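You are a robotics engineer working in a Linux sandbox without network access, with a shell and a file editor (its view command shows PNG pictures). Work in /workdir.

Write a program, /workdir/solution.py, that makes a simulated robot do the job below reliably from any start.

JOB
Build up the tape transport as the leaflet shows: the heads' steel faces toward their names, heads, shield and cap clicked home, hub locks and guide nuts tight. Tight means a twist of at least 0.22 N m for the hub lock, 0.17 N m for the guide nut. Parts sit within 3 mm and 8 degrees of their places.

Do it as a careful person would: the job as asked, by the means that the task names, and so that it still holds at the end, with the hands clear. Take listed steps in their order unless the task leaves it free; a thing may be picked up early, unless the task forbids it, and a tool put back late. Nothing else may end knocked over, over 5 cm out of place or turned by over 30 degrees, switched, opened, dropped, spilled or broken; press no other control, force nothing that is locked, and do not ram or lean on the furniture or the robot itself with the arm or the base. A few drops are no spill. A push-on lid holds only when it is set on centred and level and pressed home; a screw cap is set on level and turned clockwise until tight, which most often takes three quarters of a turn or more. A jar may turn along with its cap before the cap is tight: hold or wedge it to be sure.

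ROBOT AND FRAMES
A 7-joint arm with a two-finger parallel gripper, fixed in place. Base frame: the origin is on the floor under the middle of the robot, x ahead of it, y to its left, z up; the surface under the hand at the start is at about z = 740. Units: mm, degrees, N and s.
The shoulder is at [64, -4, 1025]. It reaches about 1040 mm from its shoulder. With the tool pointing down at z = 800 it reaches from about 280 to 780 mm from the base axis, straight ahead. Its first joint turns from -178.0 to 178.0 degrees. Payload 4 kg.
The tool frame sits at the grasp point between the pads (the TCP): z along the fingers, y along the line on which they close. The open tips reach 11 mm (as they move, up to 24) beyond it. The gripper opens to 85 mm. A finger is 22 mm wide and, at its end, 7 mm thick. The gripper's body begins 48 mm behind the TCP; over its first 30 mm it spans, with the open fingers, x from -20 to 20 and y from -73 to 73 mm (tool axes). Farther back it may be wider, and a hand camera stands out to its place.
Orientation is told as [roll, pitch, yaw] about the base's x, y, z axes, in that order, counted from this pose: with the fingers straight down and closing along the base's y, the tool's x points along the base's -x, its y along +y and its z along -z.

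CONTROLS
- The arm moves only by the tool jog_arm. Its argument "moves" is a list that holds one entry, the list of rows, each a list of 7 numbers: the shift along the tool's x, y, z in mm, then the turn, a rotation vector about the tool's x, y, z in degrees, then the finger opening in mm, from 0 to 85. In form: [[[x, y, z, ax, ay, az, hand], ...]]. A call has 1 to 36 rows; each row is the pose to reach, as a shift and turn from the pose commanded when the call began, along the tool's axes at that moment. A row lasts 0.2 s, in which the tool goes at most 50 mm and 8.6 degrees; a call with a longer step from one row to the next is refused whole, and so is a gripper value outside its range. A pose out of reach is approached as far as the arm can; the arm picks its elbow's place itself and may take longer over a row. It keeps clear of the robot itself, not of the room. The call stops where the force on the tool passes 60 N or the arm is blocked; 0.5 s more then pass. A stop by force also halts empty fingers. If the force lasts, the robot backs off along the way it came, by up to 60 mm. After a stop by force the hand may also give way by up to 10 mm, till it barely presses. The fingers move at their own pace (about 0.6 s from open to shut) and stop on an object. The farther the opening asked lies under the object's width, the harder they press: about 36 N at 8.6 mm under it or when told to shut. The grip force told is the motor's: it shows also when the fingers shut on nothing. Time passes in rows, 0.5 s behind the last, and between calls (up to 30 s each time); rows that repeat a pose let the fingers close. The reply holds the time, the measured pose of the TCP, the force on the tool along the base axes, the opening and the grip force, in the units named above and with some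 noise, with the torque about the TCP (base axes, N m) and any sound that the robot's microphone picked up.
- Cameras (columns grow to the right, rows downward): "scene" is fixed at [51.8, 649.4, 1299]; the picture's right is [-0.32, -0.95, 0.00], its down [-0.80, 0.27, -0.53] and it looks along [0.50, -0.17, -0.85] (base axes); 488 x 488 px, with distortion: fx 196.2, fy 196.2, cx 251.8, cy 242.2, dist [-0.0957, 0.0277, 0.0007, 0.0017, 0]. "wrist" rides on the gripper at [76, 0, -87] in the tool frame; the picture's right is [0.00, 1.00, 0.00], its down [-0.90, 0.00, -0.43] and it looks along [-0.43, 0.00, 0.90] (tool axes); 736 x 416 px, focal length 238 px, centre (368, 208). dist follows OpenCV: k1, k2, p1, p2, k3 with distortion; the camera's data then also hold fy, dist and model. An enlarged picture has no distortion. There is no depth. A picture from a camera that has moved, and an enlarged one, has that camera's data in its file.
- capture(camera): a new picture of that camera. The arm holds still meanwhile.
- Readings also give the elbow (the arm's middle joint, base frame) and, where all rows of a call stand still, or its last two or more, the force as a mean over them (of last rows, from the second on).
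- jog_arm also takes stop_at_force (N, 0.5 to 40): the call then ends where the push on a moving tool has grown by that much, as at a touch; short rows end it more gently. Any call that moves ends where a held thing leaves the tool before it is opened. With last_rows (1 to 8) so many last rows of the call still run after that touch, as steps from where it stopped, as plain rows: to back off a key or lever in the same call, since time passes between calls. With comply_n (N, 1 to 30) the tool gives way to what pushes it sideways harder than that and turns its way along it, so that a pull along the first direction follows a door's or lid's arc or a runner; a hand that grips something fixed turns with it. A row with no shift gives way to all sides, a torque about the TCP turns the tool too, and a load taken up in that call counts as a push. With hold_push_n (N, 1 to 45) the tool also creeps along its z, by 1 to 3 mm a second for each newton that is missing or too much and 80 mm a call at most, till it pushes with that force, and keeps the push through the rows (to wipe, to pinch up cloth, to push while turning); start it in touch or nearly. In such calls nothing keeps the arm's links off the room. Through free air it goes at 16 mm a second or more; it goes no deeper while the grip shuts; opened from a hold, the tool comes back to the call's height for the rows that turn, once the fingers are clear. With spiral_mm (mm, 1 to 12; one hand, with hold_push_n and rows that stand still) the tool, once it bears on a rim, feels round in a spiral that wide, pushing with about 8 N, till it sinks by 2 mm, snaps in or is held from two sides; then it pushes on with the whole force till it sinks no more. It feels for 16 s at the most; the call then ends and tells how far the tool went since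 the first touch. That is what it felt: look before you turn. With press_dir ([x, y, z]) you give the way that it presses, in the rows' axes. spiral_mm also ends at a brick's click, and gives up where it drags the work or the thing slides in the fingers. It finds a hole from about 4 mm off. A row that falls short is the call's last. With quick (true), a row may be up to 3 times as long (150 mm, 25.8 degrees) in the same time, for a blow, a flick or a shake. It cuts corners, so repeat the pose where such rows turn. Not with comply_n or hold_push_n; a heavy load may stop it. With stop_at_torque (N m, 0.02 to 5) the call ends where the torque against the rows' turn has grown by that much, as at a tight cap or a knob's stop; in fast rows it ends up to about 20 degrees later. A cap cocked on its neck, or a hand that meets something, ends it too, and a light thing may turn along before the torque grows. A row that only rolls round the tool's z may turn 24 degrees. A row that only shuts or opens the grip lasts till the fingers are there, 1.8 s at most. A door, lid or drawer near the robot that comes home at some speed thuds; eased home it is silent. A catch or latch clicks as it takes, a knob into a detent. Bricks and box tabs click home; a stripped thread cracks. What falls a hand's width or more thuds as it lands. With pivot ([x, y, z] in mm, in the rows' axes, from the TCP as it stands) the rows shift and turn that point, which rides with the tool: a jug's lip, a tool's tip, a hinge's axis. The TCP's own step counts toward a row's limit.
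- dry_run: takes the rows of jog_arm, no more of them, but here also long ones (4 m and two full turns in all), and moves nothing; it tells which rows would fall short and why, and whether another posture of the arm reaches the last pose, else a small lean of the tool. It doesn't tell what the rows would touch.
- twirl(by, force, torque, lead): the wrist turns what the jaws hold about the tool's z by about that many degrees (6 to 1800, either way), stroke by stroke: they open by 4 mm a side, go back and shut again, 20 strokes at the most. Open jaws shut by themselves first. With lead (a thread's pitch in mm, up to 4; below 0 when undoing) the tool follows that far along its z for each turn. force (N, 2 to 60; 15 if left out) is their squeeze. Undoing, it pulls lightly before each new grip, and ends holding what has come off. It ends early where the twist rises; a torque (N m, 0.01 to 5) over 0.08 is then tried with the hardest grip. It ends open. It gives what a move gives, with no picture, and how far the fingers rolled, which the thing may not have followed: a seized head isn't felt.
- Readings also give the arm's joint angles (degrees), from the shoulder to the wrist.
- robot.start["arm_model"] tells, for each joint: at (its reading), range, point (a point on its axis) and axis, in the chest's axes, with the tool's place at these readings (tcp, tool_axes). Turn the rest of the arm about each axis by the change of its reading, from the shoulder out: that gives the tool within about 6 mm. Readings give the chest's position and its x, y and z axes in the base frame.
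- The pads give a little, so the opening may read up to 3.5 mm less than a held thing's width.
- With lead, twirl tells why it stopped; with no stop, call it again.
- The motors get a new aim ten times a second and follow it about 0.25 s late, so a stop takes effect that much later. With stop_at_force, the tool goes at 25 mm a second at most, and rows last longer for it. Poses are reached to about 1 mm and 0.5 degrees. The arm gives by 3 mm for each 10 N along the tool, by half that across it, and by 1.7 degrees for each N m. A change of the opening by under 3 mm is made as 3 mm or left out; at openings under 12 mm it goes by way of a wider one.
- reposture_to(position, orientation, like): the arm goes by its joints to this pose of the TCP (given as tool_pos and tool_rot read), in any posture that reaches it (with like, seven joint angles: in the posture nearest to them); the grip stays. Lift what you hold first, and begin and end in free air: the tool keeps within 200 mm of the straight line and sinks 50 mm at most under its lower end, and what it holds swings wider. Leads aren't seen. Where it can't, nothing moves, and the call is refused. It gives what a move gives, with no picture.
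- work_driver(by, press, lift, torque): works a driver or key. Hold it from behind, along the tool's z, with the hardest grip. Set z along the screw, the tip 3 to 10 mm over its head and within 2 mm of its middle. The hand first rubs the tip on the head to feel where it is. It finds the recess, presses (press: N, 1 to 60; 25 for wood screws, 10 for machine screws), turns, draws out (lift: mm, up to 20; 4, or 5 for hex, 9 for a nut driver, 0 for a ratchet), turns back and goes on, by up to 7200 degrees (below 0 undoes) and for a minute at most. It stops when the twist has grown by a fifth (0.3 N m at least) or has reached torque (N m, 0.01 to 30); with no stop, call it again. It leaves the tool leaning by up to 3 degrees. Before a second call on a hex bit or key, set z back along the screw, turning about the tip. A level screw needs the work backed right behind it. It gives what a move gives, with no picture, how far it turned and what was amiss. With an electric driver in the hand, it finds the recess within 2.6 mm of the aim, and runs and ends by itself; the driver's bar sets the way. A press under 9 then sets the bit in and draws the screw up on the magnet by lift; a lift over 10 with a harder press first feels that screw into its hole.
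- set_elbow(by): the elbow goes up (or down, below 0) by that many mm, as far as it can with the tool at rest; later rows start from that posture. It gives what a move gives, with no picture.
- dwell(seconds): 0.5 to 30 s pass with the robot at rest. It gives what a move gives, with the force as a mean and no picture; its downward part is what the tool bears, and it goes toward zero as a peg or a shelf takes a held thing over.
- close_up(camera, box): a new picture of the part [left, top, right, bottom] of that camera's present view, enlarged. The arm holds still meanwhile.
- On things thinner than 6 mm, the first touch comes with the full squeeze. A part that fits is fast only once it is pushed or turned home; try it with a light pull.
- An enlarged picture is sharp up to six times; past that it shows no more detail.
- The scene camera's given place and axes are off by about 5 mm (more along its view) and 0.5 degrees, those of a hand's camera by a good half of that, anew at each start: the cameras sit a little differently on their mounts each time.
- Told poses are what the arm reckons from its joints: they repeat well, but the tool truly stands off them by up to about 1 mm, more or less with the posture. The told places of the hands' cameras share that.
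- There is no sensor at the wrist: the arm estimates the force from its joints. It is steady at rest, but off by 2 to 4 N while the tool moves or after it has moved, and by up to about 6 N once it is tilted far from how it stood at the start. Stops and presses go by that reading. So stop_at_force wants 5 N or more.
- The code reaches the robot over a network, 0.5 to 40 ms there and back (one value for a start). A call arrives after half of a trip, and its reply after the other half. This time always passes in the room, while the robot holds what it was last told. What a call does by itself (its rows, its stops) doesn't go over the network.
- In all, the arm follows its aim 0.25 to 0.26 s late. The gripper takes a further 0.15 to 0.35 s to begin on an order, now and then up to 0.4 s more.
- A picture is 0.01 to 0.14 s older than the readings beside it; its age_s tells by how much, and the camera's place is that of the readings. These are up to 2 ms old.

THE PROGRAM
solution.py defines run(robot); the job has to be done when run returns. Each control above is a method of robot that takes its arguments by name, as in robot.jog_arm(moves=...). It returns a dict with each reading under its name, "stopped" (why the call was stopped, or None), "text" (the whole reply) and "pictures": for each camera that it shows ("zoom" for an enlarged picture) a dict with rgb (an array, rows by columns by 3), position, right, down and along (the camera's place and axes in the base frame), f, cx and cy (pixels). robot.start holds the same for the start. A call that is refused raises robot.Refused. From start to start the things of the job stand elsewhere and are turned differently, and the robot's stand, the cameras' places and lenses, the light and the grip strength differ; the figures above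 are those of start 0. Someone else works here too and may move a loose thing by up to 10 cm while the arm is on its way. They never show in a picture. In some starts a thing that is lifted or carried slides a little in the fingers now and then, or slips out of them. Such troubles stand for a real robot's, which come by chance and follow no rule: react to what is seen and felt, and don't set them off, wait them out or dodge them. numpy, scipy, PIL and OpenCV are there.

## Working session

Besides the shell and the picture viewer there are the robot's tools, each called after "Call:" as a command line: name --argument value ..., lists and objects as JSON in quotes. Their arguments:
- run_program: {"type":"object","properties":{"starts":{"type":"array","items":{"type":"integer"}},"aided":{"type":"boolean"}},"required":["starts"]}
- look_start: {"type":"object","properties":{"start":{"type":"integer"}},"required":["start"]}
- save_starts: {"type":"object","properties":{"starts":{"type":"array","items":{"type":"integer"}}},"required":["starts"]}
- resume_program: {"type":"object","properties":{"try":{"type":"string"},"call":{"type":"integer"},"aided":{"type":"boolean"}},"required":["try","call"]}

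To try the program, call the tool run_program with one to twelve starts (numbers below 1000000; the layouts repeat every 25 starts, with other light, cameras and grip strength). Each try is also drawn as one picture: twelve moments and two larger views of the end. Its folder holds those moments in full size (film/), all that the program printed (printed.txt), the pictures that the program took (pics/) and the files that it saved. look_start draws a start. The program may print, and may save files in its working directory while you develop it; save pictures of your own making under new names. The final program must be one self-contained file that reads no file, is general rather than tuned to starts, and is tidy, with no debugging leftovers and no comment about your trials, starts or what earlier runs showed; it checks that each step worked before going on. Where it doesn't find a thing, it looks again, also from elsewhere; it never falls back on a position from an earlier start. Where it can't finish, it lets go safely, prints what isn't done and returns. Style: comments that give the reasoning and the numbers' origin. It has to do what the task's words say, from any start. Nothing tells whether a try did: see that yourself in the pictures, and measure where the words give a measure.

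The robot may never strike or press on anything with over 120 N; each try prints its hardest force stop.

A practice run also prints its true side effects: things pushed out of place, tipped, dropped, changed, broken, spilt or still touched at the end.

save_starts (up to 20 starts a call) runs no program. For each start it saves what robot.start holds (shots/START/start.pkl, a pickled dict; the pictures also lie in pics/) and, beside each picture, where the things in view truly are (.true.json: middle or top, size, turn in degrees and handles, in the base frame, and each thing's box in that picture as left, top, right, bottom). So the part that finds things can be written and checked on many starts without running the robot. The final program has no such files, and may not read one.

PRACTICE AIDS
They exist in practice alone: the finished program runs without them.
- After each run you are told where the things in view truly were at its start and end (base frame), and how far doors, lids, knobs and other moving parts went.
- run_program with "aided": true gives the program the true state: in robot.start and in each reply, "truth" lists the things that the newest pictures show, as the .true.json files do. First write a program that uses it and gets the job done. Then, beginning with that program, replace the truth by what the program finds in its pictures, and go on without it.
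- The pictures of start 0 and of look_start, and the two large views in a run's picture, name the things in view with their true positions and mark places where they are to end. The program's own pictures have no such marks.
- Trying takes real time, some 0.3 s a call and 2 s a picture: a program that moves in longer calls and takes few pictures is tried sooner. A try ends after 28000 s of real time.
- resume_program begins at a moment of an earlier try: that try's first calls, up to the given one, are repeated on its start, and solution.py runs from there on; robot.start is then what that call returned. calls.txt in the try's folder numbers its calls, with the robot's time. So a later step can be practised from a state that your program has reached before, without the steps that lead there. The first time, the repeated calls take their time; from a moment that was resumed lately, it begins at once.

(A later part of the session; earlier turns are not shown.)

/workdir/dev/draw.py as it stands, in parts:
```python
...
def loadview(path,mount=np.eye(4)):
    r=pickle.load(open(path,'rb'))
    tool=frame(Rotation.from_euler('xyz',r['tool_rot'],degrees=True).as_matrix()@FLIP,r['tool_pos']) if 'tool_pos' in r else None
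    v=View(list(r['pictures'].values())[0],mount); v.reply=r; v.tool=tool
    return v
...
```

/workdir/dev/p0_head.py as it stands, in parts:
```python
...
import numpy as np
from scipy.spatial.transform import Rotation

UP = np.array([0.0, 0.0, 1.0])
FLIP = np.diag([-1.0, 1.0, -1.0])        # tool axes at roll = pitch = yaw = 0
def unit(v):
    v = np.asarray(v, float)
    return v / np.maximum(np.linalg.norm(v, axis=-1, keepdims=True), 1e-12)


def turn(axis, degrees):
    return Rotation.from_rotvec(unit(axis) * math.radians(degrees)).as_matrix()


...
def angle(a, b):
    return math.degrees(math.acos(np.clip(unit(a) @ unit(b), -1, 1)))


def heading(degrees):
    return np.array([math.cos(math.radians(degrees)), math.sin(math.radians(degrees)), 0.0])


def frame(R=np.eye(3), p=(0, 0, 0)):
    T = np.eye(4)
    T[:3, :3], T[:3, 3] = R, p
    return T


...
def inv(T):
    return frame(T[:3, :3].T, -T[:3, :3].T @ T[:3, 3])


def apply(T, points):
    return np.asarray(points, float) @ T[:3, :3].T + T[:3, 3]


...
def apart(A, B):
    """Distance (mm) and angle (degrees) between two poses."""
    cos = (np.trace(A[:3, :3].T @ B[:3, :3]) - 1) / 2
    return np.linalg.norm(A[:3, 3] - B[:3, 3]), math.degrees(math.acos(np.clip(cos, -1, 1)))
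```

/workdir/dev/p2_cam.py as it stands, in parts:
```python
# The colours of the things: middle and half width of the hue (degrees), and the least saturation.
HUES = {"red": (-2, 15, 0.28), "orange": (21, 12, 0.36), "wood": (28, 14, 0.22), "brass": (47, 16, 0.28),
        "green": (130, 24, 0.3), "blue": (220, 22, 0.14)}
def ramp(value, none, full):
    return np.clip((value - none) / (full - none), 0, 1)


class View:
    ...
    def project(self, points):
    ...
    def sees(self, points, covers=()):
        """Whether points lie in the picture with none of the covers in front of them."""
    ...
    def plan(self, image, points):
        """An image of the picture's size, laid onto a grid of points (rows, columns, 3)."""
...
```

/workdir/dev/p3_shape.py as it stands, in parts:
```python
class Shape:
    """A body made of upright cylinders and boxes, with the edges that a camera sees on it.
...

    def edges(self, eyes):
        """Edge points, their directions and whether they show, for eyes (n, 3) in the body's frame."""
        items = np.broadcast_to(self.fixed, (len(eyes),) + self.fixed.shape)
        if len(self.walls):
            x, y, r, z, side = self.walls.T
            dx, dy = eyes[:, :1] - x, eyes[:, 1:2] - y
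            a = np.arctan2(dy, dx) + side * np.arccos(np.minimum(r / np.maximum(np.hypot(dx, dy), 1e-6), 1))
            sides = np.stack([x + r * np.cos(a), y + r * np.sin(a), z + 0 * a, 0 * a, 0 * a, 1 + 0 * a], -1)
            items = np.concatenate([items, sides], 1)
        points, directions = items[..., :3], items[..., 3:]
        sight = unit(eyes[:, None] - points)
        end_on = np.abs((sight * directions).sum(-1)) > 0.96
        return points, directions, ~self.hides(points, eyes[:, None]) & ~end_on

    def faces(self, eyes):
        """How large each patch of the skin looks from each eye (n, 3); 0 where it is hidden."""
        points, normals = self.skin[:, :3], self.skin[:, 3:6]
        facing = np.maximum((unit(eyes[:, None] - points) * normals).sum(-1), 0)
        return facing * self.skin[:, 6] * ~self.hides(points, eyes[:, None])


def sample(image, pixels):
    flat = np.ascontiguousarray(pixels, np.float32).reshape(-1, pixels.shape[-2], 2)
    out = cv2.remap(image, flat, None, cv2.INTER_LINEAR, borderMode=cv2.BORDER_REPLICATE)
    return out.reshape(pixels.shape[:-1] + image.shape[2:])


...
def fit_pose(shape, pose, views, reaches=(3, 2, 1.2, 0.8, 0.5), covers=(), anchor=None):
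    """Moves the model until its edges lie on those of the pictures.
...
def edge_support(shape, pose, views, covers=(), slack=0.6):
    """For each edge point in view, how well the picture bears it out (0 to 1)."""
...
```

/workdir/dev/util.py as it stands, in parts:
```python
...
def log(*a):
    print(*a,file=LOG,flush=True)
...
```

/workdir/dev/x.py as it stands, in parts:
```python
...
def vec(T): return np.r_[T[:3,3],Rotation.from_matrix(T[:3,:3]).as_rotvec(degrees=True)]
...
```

View /workdir/view/a.png

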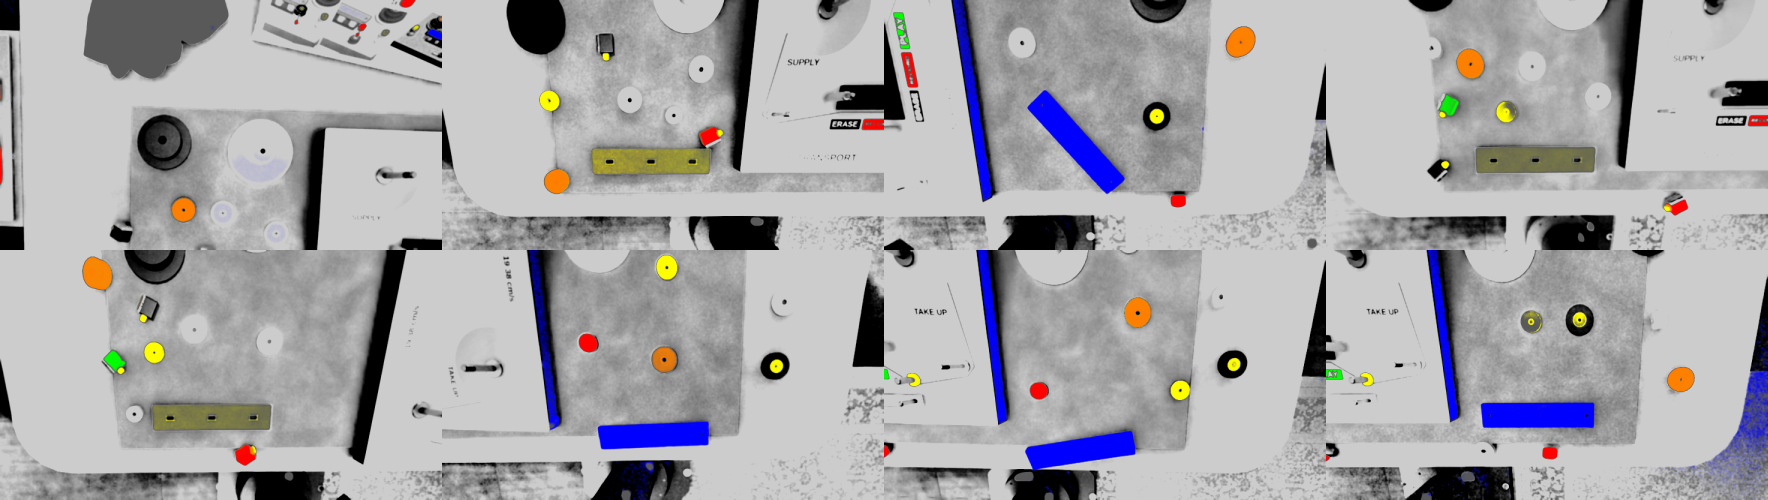

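```bash
cd /workdir && sed -i 's/"brass": (47, 16, 0.28)/"brass": (51, 21, 0.26)/' dev/p2_cam.py && sed -i 's/^from scipy.spatial.transform import Rotation/from scipy import sparse\nfrom scipy.spatial.transform import Rotation/' dev/p0_head.py && sed -i 's/^UP = np.array(\[0.0, 0.0, 1.0\])/X, Y, UP = np.eye(3)/' dev/p0_head.py && cat > dev/p4_parts.py <<'EOF'
# All sizes were measured with the wrist camera. Outlines lie a little inside the chamfered edges.
TABLE_TOP, MAT_TOP, DECK_TOP = 740.0, 748.0, 788.0

# The deck's frame lies on its top, x along the long side, the heads' names toward -y.
SPINDLES = [(-100, 66), (100, 66)]
GUIDES = [(-148, -50), (148, -50)]
SOCKETS = [(-52, -30), (-10, -30), (32, -30)]
SHIELD_POSTS = [(-80, -30), (60, -30)]
PIN = (82, -94)
SLOTS = [(-60, 0), (0, 0), (60, 0)]


class Kind:
    """A sort of thing: its shape, and the attitudes in which it can rest (for the search)."""

    def __init__(self, name, shape, attitudes, tint):
        self.name, self.shape, self.attitudes, self.tint = name, shape, np.array(attitudes), tint
        self.round = not len(shape.boxes)


def leanings(tilts):
    """Rotations that lean the upright by these angles, in directions about 14 degrees apart."""
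    return [turn(heading(way), tilt) for tilt in tilts
            for way in np.linspace(0, 360, max(1, round(26 * math.sin(math.radians(tilt)))), endpoint=False)]


def spun(rests, step, around=360):
    return [turn(UP, yaw) @ rest for rest in rests for yaw in np.arange(0, around, step)]


def turned(name, tint, steps, tilts, bores=(), pitch=1.5):
    """A round part from its steps (radius, top), starting at z = 0."""
    feet = [0] + [top for _, top in steps]
    shape = Shape([(0, 0, r, foot, top) for (r, top), foot in zip(steps, feet)], tints=[tint] * len(steps),
                  rings=[(0, 0, r, z) for r in bores for z in (0, feet[-1])], pitch=pitch)
    return Kind(name, shape, leanings(tilts), tint)


def head(name, tint):
    """A head's frame lies under its body, in the middle of the peg; the steel face looks along -y."""
    shape = Shape(boxes=[(-9.7, 9.7, -6.9, 10.7, 0.3, 21.5), (-5.6, 5.6, -3.15, 3.15, -6.8, 0.3),
                         (-9.7, 9.7, -9.2, -6.9, 0.3, 21.5)], plain=[(-6.5, 6.5, -12.6, -9.2, 0.3, 21.5)],
                  tints=[tint, "brass"], pitch=1.5)
    rests = [turn(axis, 90) for axis in (X, -X, Y, -Y)] + [turn(X, 180)]
    tipped = [turn(heading(way), tilt) @ rest for rest in rests for tilt, step in ((18, 90), (36, 90))
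              for way in range(0, 360, step)] + [turn(heading(way), 26) @ rest for rest in rests for way in range(45, 360, 90)]
    return Kind(name, shape, spun(rests, 10) + spun(tipped, 20), tint)


DECK = Kind("deck", Shape(
    rounds=[(*p, *size) for p in SPINDLES for size in ((10.3, 0, 3), (3.9, 3, 51.2))]
    + [(*p, *size) for p in GUIDES for size in ((7.9, 0, 4), (2.9, 4, 47.3))]
    + [(*p, *size) for p in SHIELD_POSTS for size in ((5, 0, 35.4), (3, 35.4, 43.3))]
    + [(82, -68, 7.6, 0, 4), (82, -68, 3.9, 4, 27.5), (*PIN, 2.9, 5, 30.3)],
    boxes=[(-179.2, 179.2, -124.2, 124.2, -4, 0), (-68, 48, -44, -16, 0, 8), (29.7, 90.3, -101.3, -86.7, 0, 5)],
    plain=[(-179.2, 179.2, -124.2, 124.2, -40, -4)], rings=[(*p, 49.3, 0) for p in SPINDLES],
    panels=[(x - 6.55, x + 6.55, y - 4.15, y + 4.15, 8) for x, y in SOCKETS]
    + [(x - 19.15, x + 19.15, -68.4, -56.1, 0) for x, _ in SOCKETS],
    tints=[None] * 15 + ["bright", "black"], pitch=3), spun([np.eye(3)], 3), "bright")
RACK = Kind("rack", Shape(boxes=[(-85, 85, -18, 18, 0, 10)], tints=["wood"],
                          panels=[(x - 6.6, x + 6.6, -4.15, 4.15, 10) for x, _ in SLOTS]), spun([np.eye(3)], 3, 180), "wood")
MAT = Shape(boxes=[(-438, 438, -157, 157, -8, 0)], pitch=8)
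LEAFLET = Shape(boxes=[(-210, 210, 0, 297, -3, 0)], tints=["bright"], pitch=6)

ANY_TILT = (0, 13, 26, 39, 55, 72, 90)
REEL = turned("reel table", "pale", [(44.5, 6), (15.4, 20)], (0, 6, 12, 24), [4.8], pitch=2)
ADAPTOR = turned("hub adaptor", "black", [(37.8, 8), (24.8, 30)], (0, 8, 16, 28, 40), [4.7], pitch=2)
LOCK = turned("hub lock", "orange", [(16, 16)], ANY_TILT, [4.4])
FLANGE = turned("guide flange", "pale", [(15.6, 8)], ANY_TILT, [3.9])
SLEEVE = turned("guide sleeve", "pale", [(10.4, 15.6)], ANY_TILT, [3.5])
NUT = turned("guide nut", "brass", [(12.1, 13)], ANY_TILT, [3.8])
ROLLER = turned("pinch roller", "black", [(18, 15.4)], ANY_TILT, [3.5, 7.6])
CAP = Kind("cap", Shape([(0, 0, 10.9, 0, 11.8)], rings=[(0, 0, 3.6, 0)], tints=["red"], pitch=1.5),
           leanings(ANY_TILT + (108, 125, 141, 160, 180)), "red")
SHIELD = Kind("shield", Shape(boxes=[(-80, 80, -16.9, 16.9, 0.2, 11.8)], tints=["blue"],
                              rings=[(x, 0, 3.6, z) for x in (-70, 70) for z in (0.2, 11.8)]),
              spun([turn(X, roll) for roll in (0, -15, 15, -30, 30, 90)], 3, 180), "blue")
HEADS = [head("erase head", "black"), head("record head", "red"), head("play head", "green")]


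def reach_of(width):
    """How far the fingertips stand beyond the TCP; they swing on links of 57 mm."""
    return 24 - 57.15 * (0.996 - math.sqrt(1 - ((width / 2 - 5.2) / 57.15) ** 2))


def hand_boxes(width):
    w, tip = width / 2, reach_of(width)
    finger = [(11, w, w + 7.5, tip - 14, tip), (11, w, w + 10, tip - 26, tip - 14), (11, w, w + 15, tip - 38, tip - 26),
              (19.5, min(w, 12), w + 32, -78, tip - 38)]
    return [(-x, x, *sorted((s * y0, s * y1)), z0, z1) for x, y0, y1, z0, z1 in finger for s in (-1, 1)]


EOF
cat > dev/p5_find.py <<'EOF'
def level_grid(centre, cell, nx, ny=None):
    x, y = np.meshgrid(np.arange(-nx, nx + 1), np.arange(-(ny or nx), (ny or nx) + 1))
    return np.dstack([x, y, 0 * x]) * cell + centre


def edge_field(image):
    """The edges of an image as cosine and sine of twice their direction; faint ones count less."""
    light = np.log(image.astype(np.float32) + 20)
    gx, gy = (cv2.Sobel(light, cv2.CV_32F, *d) / 8 for d in ((1, 0), (0, 1)))
    a, b = (gy * gy - gx * gx).sum(2), -2 * (gx * gy).sum(2)
    return np.stack([a, b]) / (np.hypot(a, b) + 0.05 ** 2)


def tint_weights(shape, seen):
    """Shares of the skin's patches in the colour score: a small patch of its own colour counts much."""
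    solids = shape.skin[:, 7].astype(int)
    weights = {}
    for name in set(shape.tints) - {None}:
        area = seen * np.isin(solids, [i for i, tint in enumerate(shape.tints) if tint == name])
        weights[name] = area / np.sqrt(area.sum(-1, keepdims=True) + 1e-6)
    total = sum(np.sqrt((w * seen).sum(-1, keepdims=True) * 0 + w.sum(-1, keepdims=True) ** 2) for w in weights.values())
    return {name: w / (total + 1e-6) for name, w in weights.items()}


def guesses(kind, views, spot, span, covers=(), count=6):
    """The poses near a spot on the ground whose outline and colours match the pictures best.

    Each attitude of the model is laid over each picture at every shift; the pictures' scores
    are then added up for each place in space.
    """
    shape, R = kind.shape, kind.attitudes
    cell = max(shape.size / 28, 0.9)
    n, k = math.ceil(span / cell), math.ceil(1.5 * shape.size / cell)
    rise = -((shape.points - shape.middle) @ R[:, 2].T).min(0)
    middles = spot + rise[:, None] * UP
    centre = spot + rise.mean() * UP
    places = np.array(list(itertools.product(range(-n, n + 1), range(-n, n + 1), np.array([-6, -3, 0, 3, 6]) / cell)))
    margin = n + math.ceil(8 / cell)
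    grid = level_grid(centre, cell, k + margin)
    total = np.zeros((len(R), len(places)), np.float32)
    for view in views:
        eye = view.pose[:3, 3]
        seen = view.sees(grid, covers).astype(np.float32)
        if seen[k:-k, k:-k].mean() < 0.3:
            continue

        def flat(points):
            ray = np.einsum("nij,nkj->nki", R, points - shape.middle) + middles[:, None] - eye
            return (eye[:2] + ray[..., :2] * (centre[2] - eye[2]) / ray[..., 2:] - centre[:2]) / cell

        eyes = np.einsum("nij,ni->nj", R, eye - middles) + shape.middle
        points, directions, shown = shape.edges(eyes, every=2)
        at = flat(points)
        dx, dy = np.moveaxis(unit(flat(points + 0.1 * directions) - at), -1, 0)
        share = shown / (shown.sum(1, keepdims=True) + 1e-6)
        layers = [(cv2.GaussianBlur(field * seen, (0, 0), 0.7), at, share * weight) for field, weight in
                  zip(edge_field(view.plan(view.rgb, grid)), (dx * dx - dy * dy, 2 * dx * dy))]
        at = flat(np.broadcast_to(shape.skin[:, :3], (len(R), len(shape.skin), 3)))
        layers += [(view.plan(view.tint(name), grid) * seen, at, 0.6 * weight)
                   for name, weight in tint_weights(shape, shape.faces(eyes)).items()]
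        score = 0
        for image, at, weight in layers:
            rows, items = np.nonzero(weight)
            x, y = np.clip(np.rint(at[rows, items]).astype(int) + k, 0, 2 * k).T
            used, columns = np.unique(y * (2 * k + 1) + x, return_inverse=True)
            windows = np.lib.stride_tricks.sliding_window_view(image, (2 * margin + 1,) * 2)[divmod(used, 2 * k + 1)]
            model = sparse.csr_matrix((weight[rows, items].astype(np.float32), (rows, columns)), (len(R), len(used)))
            score = score + model @ windows.reshape(len(used), (2 * margin + 1) ** 2).astype(np.float32)
        slant = (centre - eye)[:2] / (eye[2] - centre[2])
        x, y = np.clip(np.rint(places[:, :2] + places[:, 2:] * slant).astype(int) + margin, 0, 2 * margin).T
        total += score[:, y * (2 * margin + 1) + x]
    best, poses = total.argmax(1), []
    for i in np.argsort(-total.max(1)):
        pose = frame(R[i], middles[i] + places[best[i]] * cell - R[i] @ shape.middle)
        if all((angle(pose[:3, 2], other[:3, 2]) if kind.round else apart(pose, other)[1]) > 22 for other in poses):
            poses.append(pose)
            if len(poses) == count:
                break
    return poses


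def judge(shape, pose, views, covers=()):
    """How well the pictures bear out a pose, from 0 to 1: its edges, and less so its colours."""
    edges = edge_support(shape, pose, views, covers, slack=max(0.7, shape.size / 120))
    points, fits, areas = apply(pose, shape.skin[:, :3]), [], []
    for view in views:
        seen = shape.faces(apply(inv(pose), view.pose[None, :3, 3]))[0] * view.sees(points, covers)
        pixels = view.project(points)[None]
        fits.append(sum(weight @ sample(view.tint(name), pixels)[0] for name, weight in tint_weights(shape, seen).items()))
        areas.append(seen.sum())
    if len(edges) < 0.25 * len(shape.fixed) or not sum(areas):
        return 0.0
    return edges.mean() * (0.25 + 0.75 * min(1.0, np.average(fits, weights=areas) / 0.8))


def settle(shape, pose, views, covers=(), reach=None):
    """Fits a guess; its height is held loosely, for where only one picture shows the thing."""
    reach = reach or max(2.0, shape.size / 22)
    return fit_pose(shape, pose, views, np.geomspace(reach, 0.7, 4), covers, (pose, np.eye(4), (9, 9, 2, 1, 1, 1)))


def identify(kind, views, spot, span=12, covers=(), count=6):
    """The best pose of a thing near a spot on the ground, as (score, pose)."""
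    views = [view for view in views if view.sees(level_grid(spot, kind.shape.size / 2, 1), covers).any()]
    poses = [settle(kind.shape, pose, views, covers) for pose in guesses(kind, views, spot, span, covers, count)]
    return max(((judge(kind.shape, pose, views, covers), pose) for pose in poses), key=lambda found: found[0])


class Chart:
    """Pictures laid onto a level grid, to find the spots where a kind of thing may lie."""

    CELL = 2.0

    def __init__(self, views, grid, allowed, covers=()):
        self.views, self.grid, self.allowed = views, grid, allowed
        self.seen = [view.sees(grid, covers) & allowed for view in views]
        self.fields = [edge_field(view.plan(view.rgb, grid)) * seen for view, seen in zip(views, self.seen)]

    def spots(self, kind, count):
        """Blobs of the thing's colour and size, and for a round thing circles of its radius."""
        shape = kind.shape
        radius = (shape.rounds[0, 2] if kind.round else 0.5 * shape.size) / self.CELL
        x, y = np.meshgrid(*[np.arange(-math.ceil(radius) - 4, math.ceil(radius) + 5)] * 2)
        ring = np.exp(-((np.hypot(x, y) - radius) / 1.2) ** 2)
        ring = ring / ring.sum() * -np.exp(2j * np.arctan2(y, x))
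        score = np.zeros(self.allowed.shape, np.float32)
        for view, seen, field in zip(self.views, self.seen, self.fields):
            tint = view.plan(view.tint(kind.tint), self.grid) * seen
            inner = cv2.GaussianBlur(tint, (0, 0), 0.6 * radius)
            found = inner - cv2.GaussianBlur(tint, (0, 0), 1.5 * radius)
            if kind.round:
                circle = cv2.filter2D(field[0], -1, ring.real) + cv2.filter2D(field[1], -1, ring.imag)
                found = 0.5 * found + circle * ramp(inner, 0, 0.5)
            score += cv2.GaussianBlur(cv2.dilate(np.maximum(found * seen, 0) ** 2, np.ones((5, 5))), (0, 0), 2)
        score /= np.maximum(cv2.GaussianBlur(np.sum(self.seen, 0, np.float32), (0, 0), 3), 1)
        spots = []
        while len(spots) < count and score.max() > 0.06 ** 2:
            row, column = np.unravel_index(score.argmax(), score.shape)
            spots.append(self.grid[row, column])
            cv2.circle(score, (int(column), int(row)), int(1.3 * radius) + 5, 0, -1)
        return spots


EOF
python - <<'EOF'
s=open('/workdir/dev/p3_shape.py').read()
s=s.replace("def edges(self, eyes):","def edges(self, eyes, every=1):").replace("points, directions = items[..., :3], items[..., 3:]","points, directions = items[:, ::every, :3], items[:, ::every, 3:]")
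open('/workdir/dev/p3_shape.py','w').write(s)
s=open('/workdir/dev/p5_find.py').read()
s=s.replace("total = sum(np.sqrt((w * seen).sum(-1, keepdims=True) * 0 + w.sum(-1, keepdims=True) ** 2) for w in weights.values())","total = sum(w.sum(-1, keepdims=True) for w in weights.values())")
open('/workdir/dev/p5_find.py','w').write(s)
EOF
cat > dev/lib0.py <<'EOF'
for f in ['p0_head','p1_arm','p2_cam','p3_shape','p4_parts','p5_find','draw','bundle']: exec(compile(open(f'/workdir/dev/{f}.py').read(),f,'exec'))
import time,sys,os
def survey(st):
    M=pickle.load(open(f'runs/010_start{st}/mat.pkl','rb'))
    V=[loadview(f'runs/010_start{st}/s{j}.pkl') for j in range(6)]
    x,y=np.meshgrid(np.r_[-560:-460:10,460:560:10],np.arange(-120,200,10)); P=apply(M,np.dstack([x,y,0*x-8]))
    c=np.vstack([v.plan(v.rgb,P)[v.sees(P)] for v in V]).astype(float); w=np.median(c/c.mean(1,keepdims=True),0)
    for v in V: v.white=w
    return M,V
EOF
cat > dev/t.py <<'EOF'
exec(open('dev/lib0.py').read())
import json
for st in (0,1,2,4,5,6,7,8,10,11,12,14):
    M,V=survey(st); t=time.time()
    s,D=identify(DECK,V,apply(M,[10,-10,0]),110,count=3)
    tr=json.load(open(f'shots/{st}/pics/000_scene.true.json'))['things'][0]
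    M2=fit_pose(MAT,M,V,(20,14,9,6,4,2,1.5),[(DECK.shape,D)],(M,M,(30,30,2,.003,.003,.1)))
    az=math.degrees(math.atan2(M2[1,0],M2[0,0]))
    L=Kind('leaflet',LEAFLET,[turn(UP,az+a)@turn(X,62) for a in np.arange(-24,25,2)],'bright')
    sl,T=identify(L,V,apply(M2,[0,310,-8]),130,[(DECK.shape,D)],count=1)
    print(st,round(s,2),vec(D),tr['centre'],tr['yaw'],'mat',vec(inv(M)@M2),round(edge_support(MAT,M2,V,[(DECK.shape,D)],1.5).mean(),2),'leaf',round(sl,2),vec(inv(M2)@T),round(time.time()-t,1))
EOF
python dev/t.py
```

```text
0 0.64 [386.63 376.62 792.54   0.27   0.24 -44.89] [389.0, 375.0, 794.0] -45.0 mat [ 8.73 -1.18 14.33  0.09 -0.21 -1.51] 0.51 leaf 0.07 [-34.75  42.95  -9.65  58.53 -11.57 -22.96] 4.0
1 0.62 [490.07  36.94 784.77  -0.38   0.04 -89.94] [490.0, 40.0, 794.0] -90.0 mat [-17.3   -2.92   7.5   -0.33   0.2   -0.13] 0.44 leaf 0.05 [117.69 107.56 -16.65  58.5  -15.34 -19.05] 3.3
2 0.65 [437.8  338.12 785.74  -0.67   0.86  44.73] [436.0, 342.0, 791.0] 45.0 mat [12.15 -0.99 10.44 -0.13 -0.34  0.03] 0.47 leaf 0.04 [-21.3   34.02 -11.05  58.51 -13.2  -17.33] 3.5
4 0.71 [492.43 338.12 784.12   0.14  -0.05 -44.97] [495.0, 340.0, 794.0] -45.0 mat [  5.75  -2.33 -59.47   0.21   0.64   0.04] 0.56 leaf 0.1 [  7.31 186.41 -12.62  59.52   0.53  -1.99] 3.8
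5 0.79 [ 453.61  339.22  787.56   -1.75   -0.5  -127.81] [452.0, 344.0, 791.0] -128.0 mat [13.33 -2.95 12.69 -0.36 -0.04  0.02] 0.78 leaf 0.08 [-35.54  42.49  -8.12  58.98 -12.04 -23.26] 3.5
6 0.68 [491.68 269.57 788.21   0.21   0.02 -45.03] [495.0, 269.0, 794.0] -45.0 mat [ 2.25 -2.   11.9   0.13  0.36  0.11] 0.55 leaf 0.05 [-37.4   44.37 -13.15  58.37 -12.08 -22.81] 3.5
7 0.75 [426.85 414.62 793.83   0.41  -0.22 -44.93] [424.0, 410.0, 794.0] -45.0 mat [-3.93 -2.3  13.8  -0.02  0.01 -1.43] 0.73 leaf 0.04 [-41.53  46.17 -11.85  60.   -11.71 -23.49] 3.6
8 0.79 [493.15 270.89 789.15  -0.33  -0.19 -45.01] [495.0, 269.0, 794.0] -45.0 mat [-14.05  -0.8   12.15  -0.17   0.05   0.03] 0.79 leaf 0.04 [-33.11  46.76  -7.11  61.71 -11.16 -21.94] 3.7
10 0.73 [390.11 374.94 785.55   0.03  -0.49 -44.96] [389.0, 375.0, 794.0] -45.0 mat [-11.94  -3.89 -36.95   0.19   0.35  -0.1 ] 0.56 leaf 0.22 [  1.66 187.68 -15.68  58.48  -2.4    1.77] 3.7
11 0.77 [413.36 342.39 789.36  -0.24   0.19  44.21] [416.0, 344.0, 794.0] 44.0 mat [ -3.35  -0.56 -41.79  -0.09  -1.53  -0.35] 0.44 leaf 0.05 [-19.68 193.01 -13.06  61.32   9.04   0.5 ] 3.6
12 0.7 [529.03  82.49 787.61   1.55  -0.09 178.26] [528.0, 83.0, 791.0] 178.0 mat [-14.78   6.3   11.77   0.11   0.09  -0.18] 0.56 leaf 0.0 [118.24 118.78 -11.04  75.8  -22.14 -18.24] 3.1
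14 0.68 [ 332.79 -351.15  782.51   -0.14    0.13 -134.99] [334.0, -349.0, 794.0] -135.0 mat [-8.11 -8.16  8.24 -0.01 -0.14  0.07] 0.59 leaf 0.09 [180.19 237.42 -11.9   85.75 -19.65 -18.57] 3.6
```

```bash
cd /workdir; ls; ls dev; wc -l dev/*.py
```

```text
dev
pics
runs
shots
solution.py
start0
view
base.py
bundle.py
deck0.py
deckfit.pkl
draw.py
e1.py
e2.py
e3.py
e4.py
k.py
lib0.py
m.py
mat0.py
mk.sh
mont.py
mount3.pkl
p0_head.py
p1_arm.py
p2_cam.py
p3_shape.py
p4_parts.py
p5_find.py
rect.py
t.py
tr.py
util.py
x.py
   39 dev/base.py
   42 dev/bundle.py
   11 dev/deck0.py
   21 dev/draw.py
   20 dev/e1.py
   15 dev/e2.py
   12 dev/e3.py
   36 dev/e4.py
   14 dev/k.py
    9 dev/lib0.py
   15 dev/m.py
   20 dev/mat0.py
   12 dev/mont.py
   67 dev/p0_head.py
  101 dev/p1_arm.py
   93 dev/p2_cam.py
  219 dev/p3_shape.py
   92 dev/p4_parts.py
  143 dev/p5_find.py
   17 dev/rect.py
   11 dev/t.py
   13 dev/tr.py
   29 dev/util.py
   83 dev/x.py
 1134 total
```

```bash
cd /workdir/dev; cat p0_head.py p1_arm.py p2_cam.py
```

```text
"""Builds up the tape transport with one arm and its wrist camera."""
import itertools
import math

import cv2
import numpy as np
from scipy import sparse
from scipy.spatial.transform import Rotation

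X, Y, UP = np.eye(3)
FLIP = np.diag([-1.0, 1.0, -1.0])        # tool axes at roll = pitch = yaw = 0


def unit(v):
    v = np.asarray(v, float)
    return v / np.maximum(np.linalg.norm(v, axis=-1, keepdims=True), 1e-12)


def turn(axis, degrees):
    return Rotation.from_rotvec(unit(axis) * math.radians(degrees)).as_matrix()


def swing(a, b):
    """The shortest rotation that takes direction a to direction b."""
    axis = np.cross(a, b)
    if np.linalg.norm(axis) < 1e-9:
        axis = np.cross(a, np.eye(3)[np.argmin(np.abs(a))])
    return turn(axis, angle(a, b))


def angle(a, b):
    return math.degrees(math.acos(np.clip(unit(a) @ unit(b), -1, 1)))


def heading(degrees):
    return np.array([math.cos(math.radians(degrees)), math.sin(math.radians(degrees)), 0.0])


def frame(R=np.eye(3), p=(0, 0, 0)):
    T = np.eye(4)
    T[:3, :3], T[:3, 3] = R, p
    return T


def shift(x=0.0, y=0.0, z=0.0):
    return frame(p=(x, y, z))


def inv(T):
    return frame(T[:3, :3].T, -T[:3, :3].T @ T[:3, 3])


def apply(T, points):
    return np.asarray(points, float) @ T[:3, :3].T + T[:3, 3]


def twist(v):
    """A small motion: three shifts in mm, then a rotation vector in radians."""
    return frame(Rotation.from_rotvec(v[3:]).as_matrix(), v[:3])


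def apart(A, B):
    """Distance (mm) and angle (degrees) between two poses."""
    cos = (np.trace(A[:3, :3].T @ B[:3, :3]) - 1) / 2
    return np.linalg.norm(A[:3, 3] - B[:3, 3]), math.degrees(math.acos(np.clip(cos, -1, 1)))


class Kinematics:
    """The arm as a ball shoulder, an elbow and a ball wrist: exact to about a centimetre."""

    def __init__(self, start):
        model = start["arm_model"]
        points = np.array(model["point"]) + start["chest position"]
        tcp = np.array(model["tcp"]) + start["chest position"]
        self.shoulder = np.array([points[0, 0], points[0, 1], points[1, 2]])
        self.upper = np.linalg.norm(points[3] - points[1])
        self.fore = np.linalg.norm(points[5] - points[3])
        self.hand = np.linalg.norm(tcp - points[5])
        self.limit = np.array(model["range"])[:, 1]

    def joints(self, T, swivel=0.0):
        """Joint angles for poses T (n, 4, 4) with the elbow swung from the top; also the reach left."""
        z = T[:, :3, 2]
        line = T[:, :3, 3] - self.hand * z - self.shoulder
        dist = np.linalg.norm(line, axis=1)
        spare = self.upper + self.fore - dist
        d = np.minimum(dist, self.upper + self.fore - 1e-3)[:, None]
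        n = unit(line)
        top = unit(UP - n * n[:, 2:])
        s = math.radians(swivel)
        out = math.cos(s) * top + math.sin(s) * np.cross(n, top)
        run = (self.upper ** 2 - self.fore ** 2 + d ** 2) / (2 * d)
        upper = unit(run * n + np.sqrt(np.maximum(self.upper ** 2 - run ** 2, 0)) * out)
        fore = unit(d * n - self.upper * upper)

        def about(a, b, axis):
            return np.arctan2((np.cross(a, b) * axis).sum(-1), (a * b).sum(-1))

        hinge2, hinge4, hinge6 = unit(np.cross(UP, upper)), np.cross(out, n), unit(np.cross(fore, z))
        hinge6 = hinge6 * np.where((hinge6 * hinge4).sum(1) < -0.5, -1, 1)[:, None]
        q = [np.arctan2(upper[:, 1], upper[:, 0]), about(UP, upper, hinge2), about(hinge2, hinge4, -upper),
             about(upper, fore, hinge4), about(hinge4, hinge6, -fore), about(fore, z, hinge6),
             about(hinge6, -T[:, :3, 1], -z)]
        return np.degrees(np.stack(q, 1)), spare


class Arm:
    """Moves the tool along straight lines between poses, which are 4 x 4 frames in the base frame.

    Rows count from the pose last commanded (`aim`), which friction in the joints leaves up to
    0.4 mm from the measured one (`pose`).
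    """

    def __init__(self, robot):
        self.robot = robot
        self.kin = Kinematics(robot.start)
        self.opening = 85.0
        self.note(robot.start)

    def note(self, reply, aim=None):
        self.reply = reply
        R = Rotation.from_euler("xyz", reply["tool_rot"], degrees=True).as_matrix() @ FLIP
        self.pose = frame(R, reply["tool_pos"])
        self.aim = self.pose if aim is None or reply["stopped"] or "out of reach" in reply["text"] else aim
        return reply

    def rows(self, path, opening):
        back = inv(self.aim)
        steps = [back @ T for T in path]
        return [[*map(float, D[:3, 3]), *map(float, Rotation.from_matrix(D[:3, :3]).as_rotvec(degrees=True)),
                 float(opening)] for D in steps]

    def follow(self, path, opening=None, **options):
        self.opening = self.opening if opening is None else opening
        for first in range(0, len(path), 36):
            part = path[first:first + 36]
            self.note(self.robot.jog_arm(moves=[self.rows(part, self.opening)], **options), part[-1])
            if self.reply["stopped"]:
                break
        return self.reply

    @staticmethod
    def line(A, B, step=45.0, roll=0.0):
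        """Poses from A to B; the tool's z swings the short way, and roll adds whole turns about it."""
        za, zb = A[:3, 2], B[:3, 2]
        lean = Rotation.from_matrix(swing(za, zb)).as_rotvec()
        rest = (swing(za, zb) @ A[:3, :3]).T @ B[:3, :3]
        spin = math.degrees(math.atan2(rest[1, 0], rest[0, 0])) + roll
        n = math.ceil(max(np.linalg.norm(B[:3, 3] - A[:3, 3]) / step, math.hypot(angle(za, zb), spin) / 7.5, 1))
        return [frame(Rotation.from_rotvec(lean * s).as_matrix() @ A[:3, :3] @ turn(UP, spin * s),
                      A[:3, 3] + (B[:3, 3] - A[:3, 3]) * s) for s in np.arange(1, n + 1) / n]

    def move(self, T, step=45.0, opening=None, **options):
        return self.follow(self.line(self.aim, T, step), opening, **options)

    def sweep(self, T, **options):
        """Like move, but rolling the way round that keeps the last joint off its end."""
        q7 = self.reply["joint angles"][6]
        best = None
        for roll in (0, 360, -360):
            path = self.line(self.aim, T, roll=roll)
            q = self.kin.joints(np.array([self.aim] + path))[0][:, 6]
            end = np.unwrap(np.r_[q7, q], period=360)[-1]
            if best is None or abs(end) < best[0]:
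                best = abs(end), path
        return self.follow(best[1], **options)


# The colours of the things: middle and half width of the hue (degrees), and the least saturation.
HUES = {"red": (-2, 15, 0.28), "orange": (21, 12, 0.36), "wood": (28, 14, 0.22), "brass": (51, 21, 0.26),
        "green": (130, 24, 0.3), "blue": (220, 22, 0.14)}


def ramp(value, none, full):
    return np.clip((value - none) / (full - none), 0, 1)


class View:
    """A picture with its camera; `pose` takes camera axes (right, down, along) to the base frame."""

    def __init__(self, picture, mount=np.eye(4), white=np.ones(3)):
        self.rgb = picture["rgb"]
        self.f, self.fy = picture["f"], picture.get("fy", picture["f"])
        self.centre = np.array([picture["cx"], picture["cy"]], float)
        self.dist = picture.get("dist")
        axes = Rotation.from_matrix(np.c_[picture["right"], picture["down"], picture["along"]]).as_matrix()
        self.told = frame(axes, picture["position"])
        self.pose = self.told @ mount
        self.white = white
        self.covers = []            # bodies in front of the scene, as (shape, pose)
        self.cached = self.tints = None

    def gradients(self):
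        """Colour gradients, evened out between light and shade, and the size of their grain."""
        if self.cached is None:
            image = cv2.GaussianBlur(self.rgb.astype(np.float32), (0, 0), 0.8)
            level = cv2.GaussianBlur(image.mean(2), (0, 0), 6)[..., None]
            gain = 1 / (8 * np.sqrt(level + 20) * 10)
            gx, gy = (cv2.Sobel(image, cv2.CV_32F, *d) * gain for d in ((1, 0), (0, 1)))
            grain = np.median(np.linalg.norm(gx[::3, ::3], axis=2))
            self.cached = gx, gy, max(1.2 * grain, 0.006)
        return self.cached

    def project(self, points):
        local = apply(inv(self.pose), points)
        xy = local[..., :2] / np.maximum(local[..., 2:], 1.0)
        if self.dist is not None:
            k1, k2, p1, p2, k3 = self.dist
            x, y = xy[..., 0], xy[..., 1]
            r2 = x * x + y * y
            gain = 1 + r2 * (k1 + r2 * (k2 + r2 * k3))
            xy = np.stack([x * gain + 2 * p1 * x * y + p2 * (r2 + 2 * x * x),
                           y * gain + 2 * p2 * x * y + p1 * (r2 + 2 * y * y)], -1)
        return xy * [self.f, self.fy] + self.centre - 0.5

    def ray(self, pixels):
        xy = (np.asarray(pixels, float) + 0.5 - self.centre) / [self.f, self.fy]
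        return unit(np.concatenate([xy, np.ones_like(xy[..., :1])], -1) @ self.pose[:3, :3].T)

    def inside(self, pixels, margin=1):
        h, w = self.rgb.shape[:2]
        return ((pixels >= margin) & (pixels <= np.array([w, h]) - 1 - margin)).all(-1)

    def sees(self, points, covers=()):
        """Whether points lie in the picture with none of the covers in front of them."""
        eye = self.pose[:3, 3]
        seen = self.inside(self.project(points), 3) & ((points - eye) @ self.pose[:3, 2] > 30)
        for shape, pose in (*self.covers, *covers):
            local, origin = apply(inv(pose), points[seen]), apply(inv(pose), eye)
            near = np.linalg.norm(np.cross(unit(local - origin), shape.middle - origin), axis=-1) < shape.size
            if near.any():
                near[near] = shape.hides(local[near], origin)
                seen[seen] = ~near
        return seen

    def plan(self, image, points):
        """An image of the picture's size, laid onto a grid of points (rows, columns, 3)."""
        pixels = self.project(points).astype(np.float32)
        row, column = points.shape[0] // 2, points.shape[1] // 2
        stride = np.linalg.norm(pixels[row, column] - pixels[row, column - 1])
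        if stride > 1.2:
            image = cv2.GaussianBlur(image, (0, 0), min(0.4 * stride, 5))
        return cv2.remap(image, pixels, None, cv2.INTER_LINEAR, borderMode=cv2.BORDER_REPLICATE)

    def tint(self, name):
        """How well each pixel suits a colour, from 0 to 1; `white` takes the cast out first."""
        if self.tints is None:
            image = cv2.GaussianBlur(self.rgb.astype(np.float32), (0, 0), 1.0) / self.white.astype(np.float32)
            hue, value = cv2.cvtColor(image, cv2.COLOR_RGB2HSV)[..., 0], image.max(2)
            chroma = value - image.min(2)
            small = cv2.resize(value, None, fx=0.1, fy=0.1, interpolation=cv2.INTER_AREA).clip(0, 255)
            level = cv2.resize(cv2.medianBlur(small.astype(np.uint8), 31), value.shape[::-1]) + np.float32(5)
            rich = chroma / (value + 15)
            self.tints = {key: np.exp(-(((hue - middle + 180) % 360 - 180) / width) ** 4) * ramp(rich, low, low + 0.14)
                          for key, (middle, width, low) in HUES.items()}
            self.tints["black"] = ramp(value / level, 0.85, 0.55) * ramp(chroma / level, 0.16, 0.08)
            self.tints["pale"] = ramp(rich, 0.28, 0.18) * ramp(value / level, 0.5, 0.9)
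            self.tints["bright"] = ramp(rich, 0.45, 0.3) * ramp(value / np.percentile(level, 20), 1.2, 1.6)
        return self.tints[name]
```

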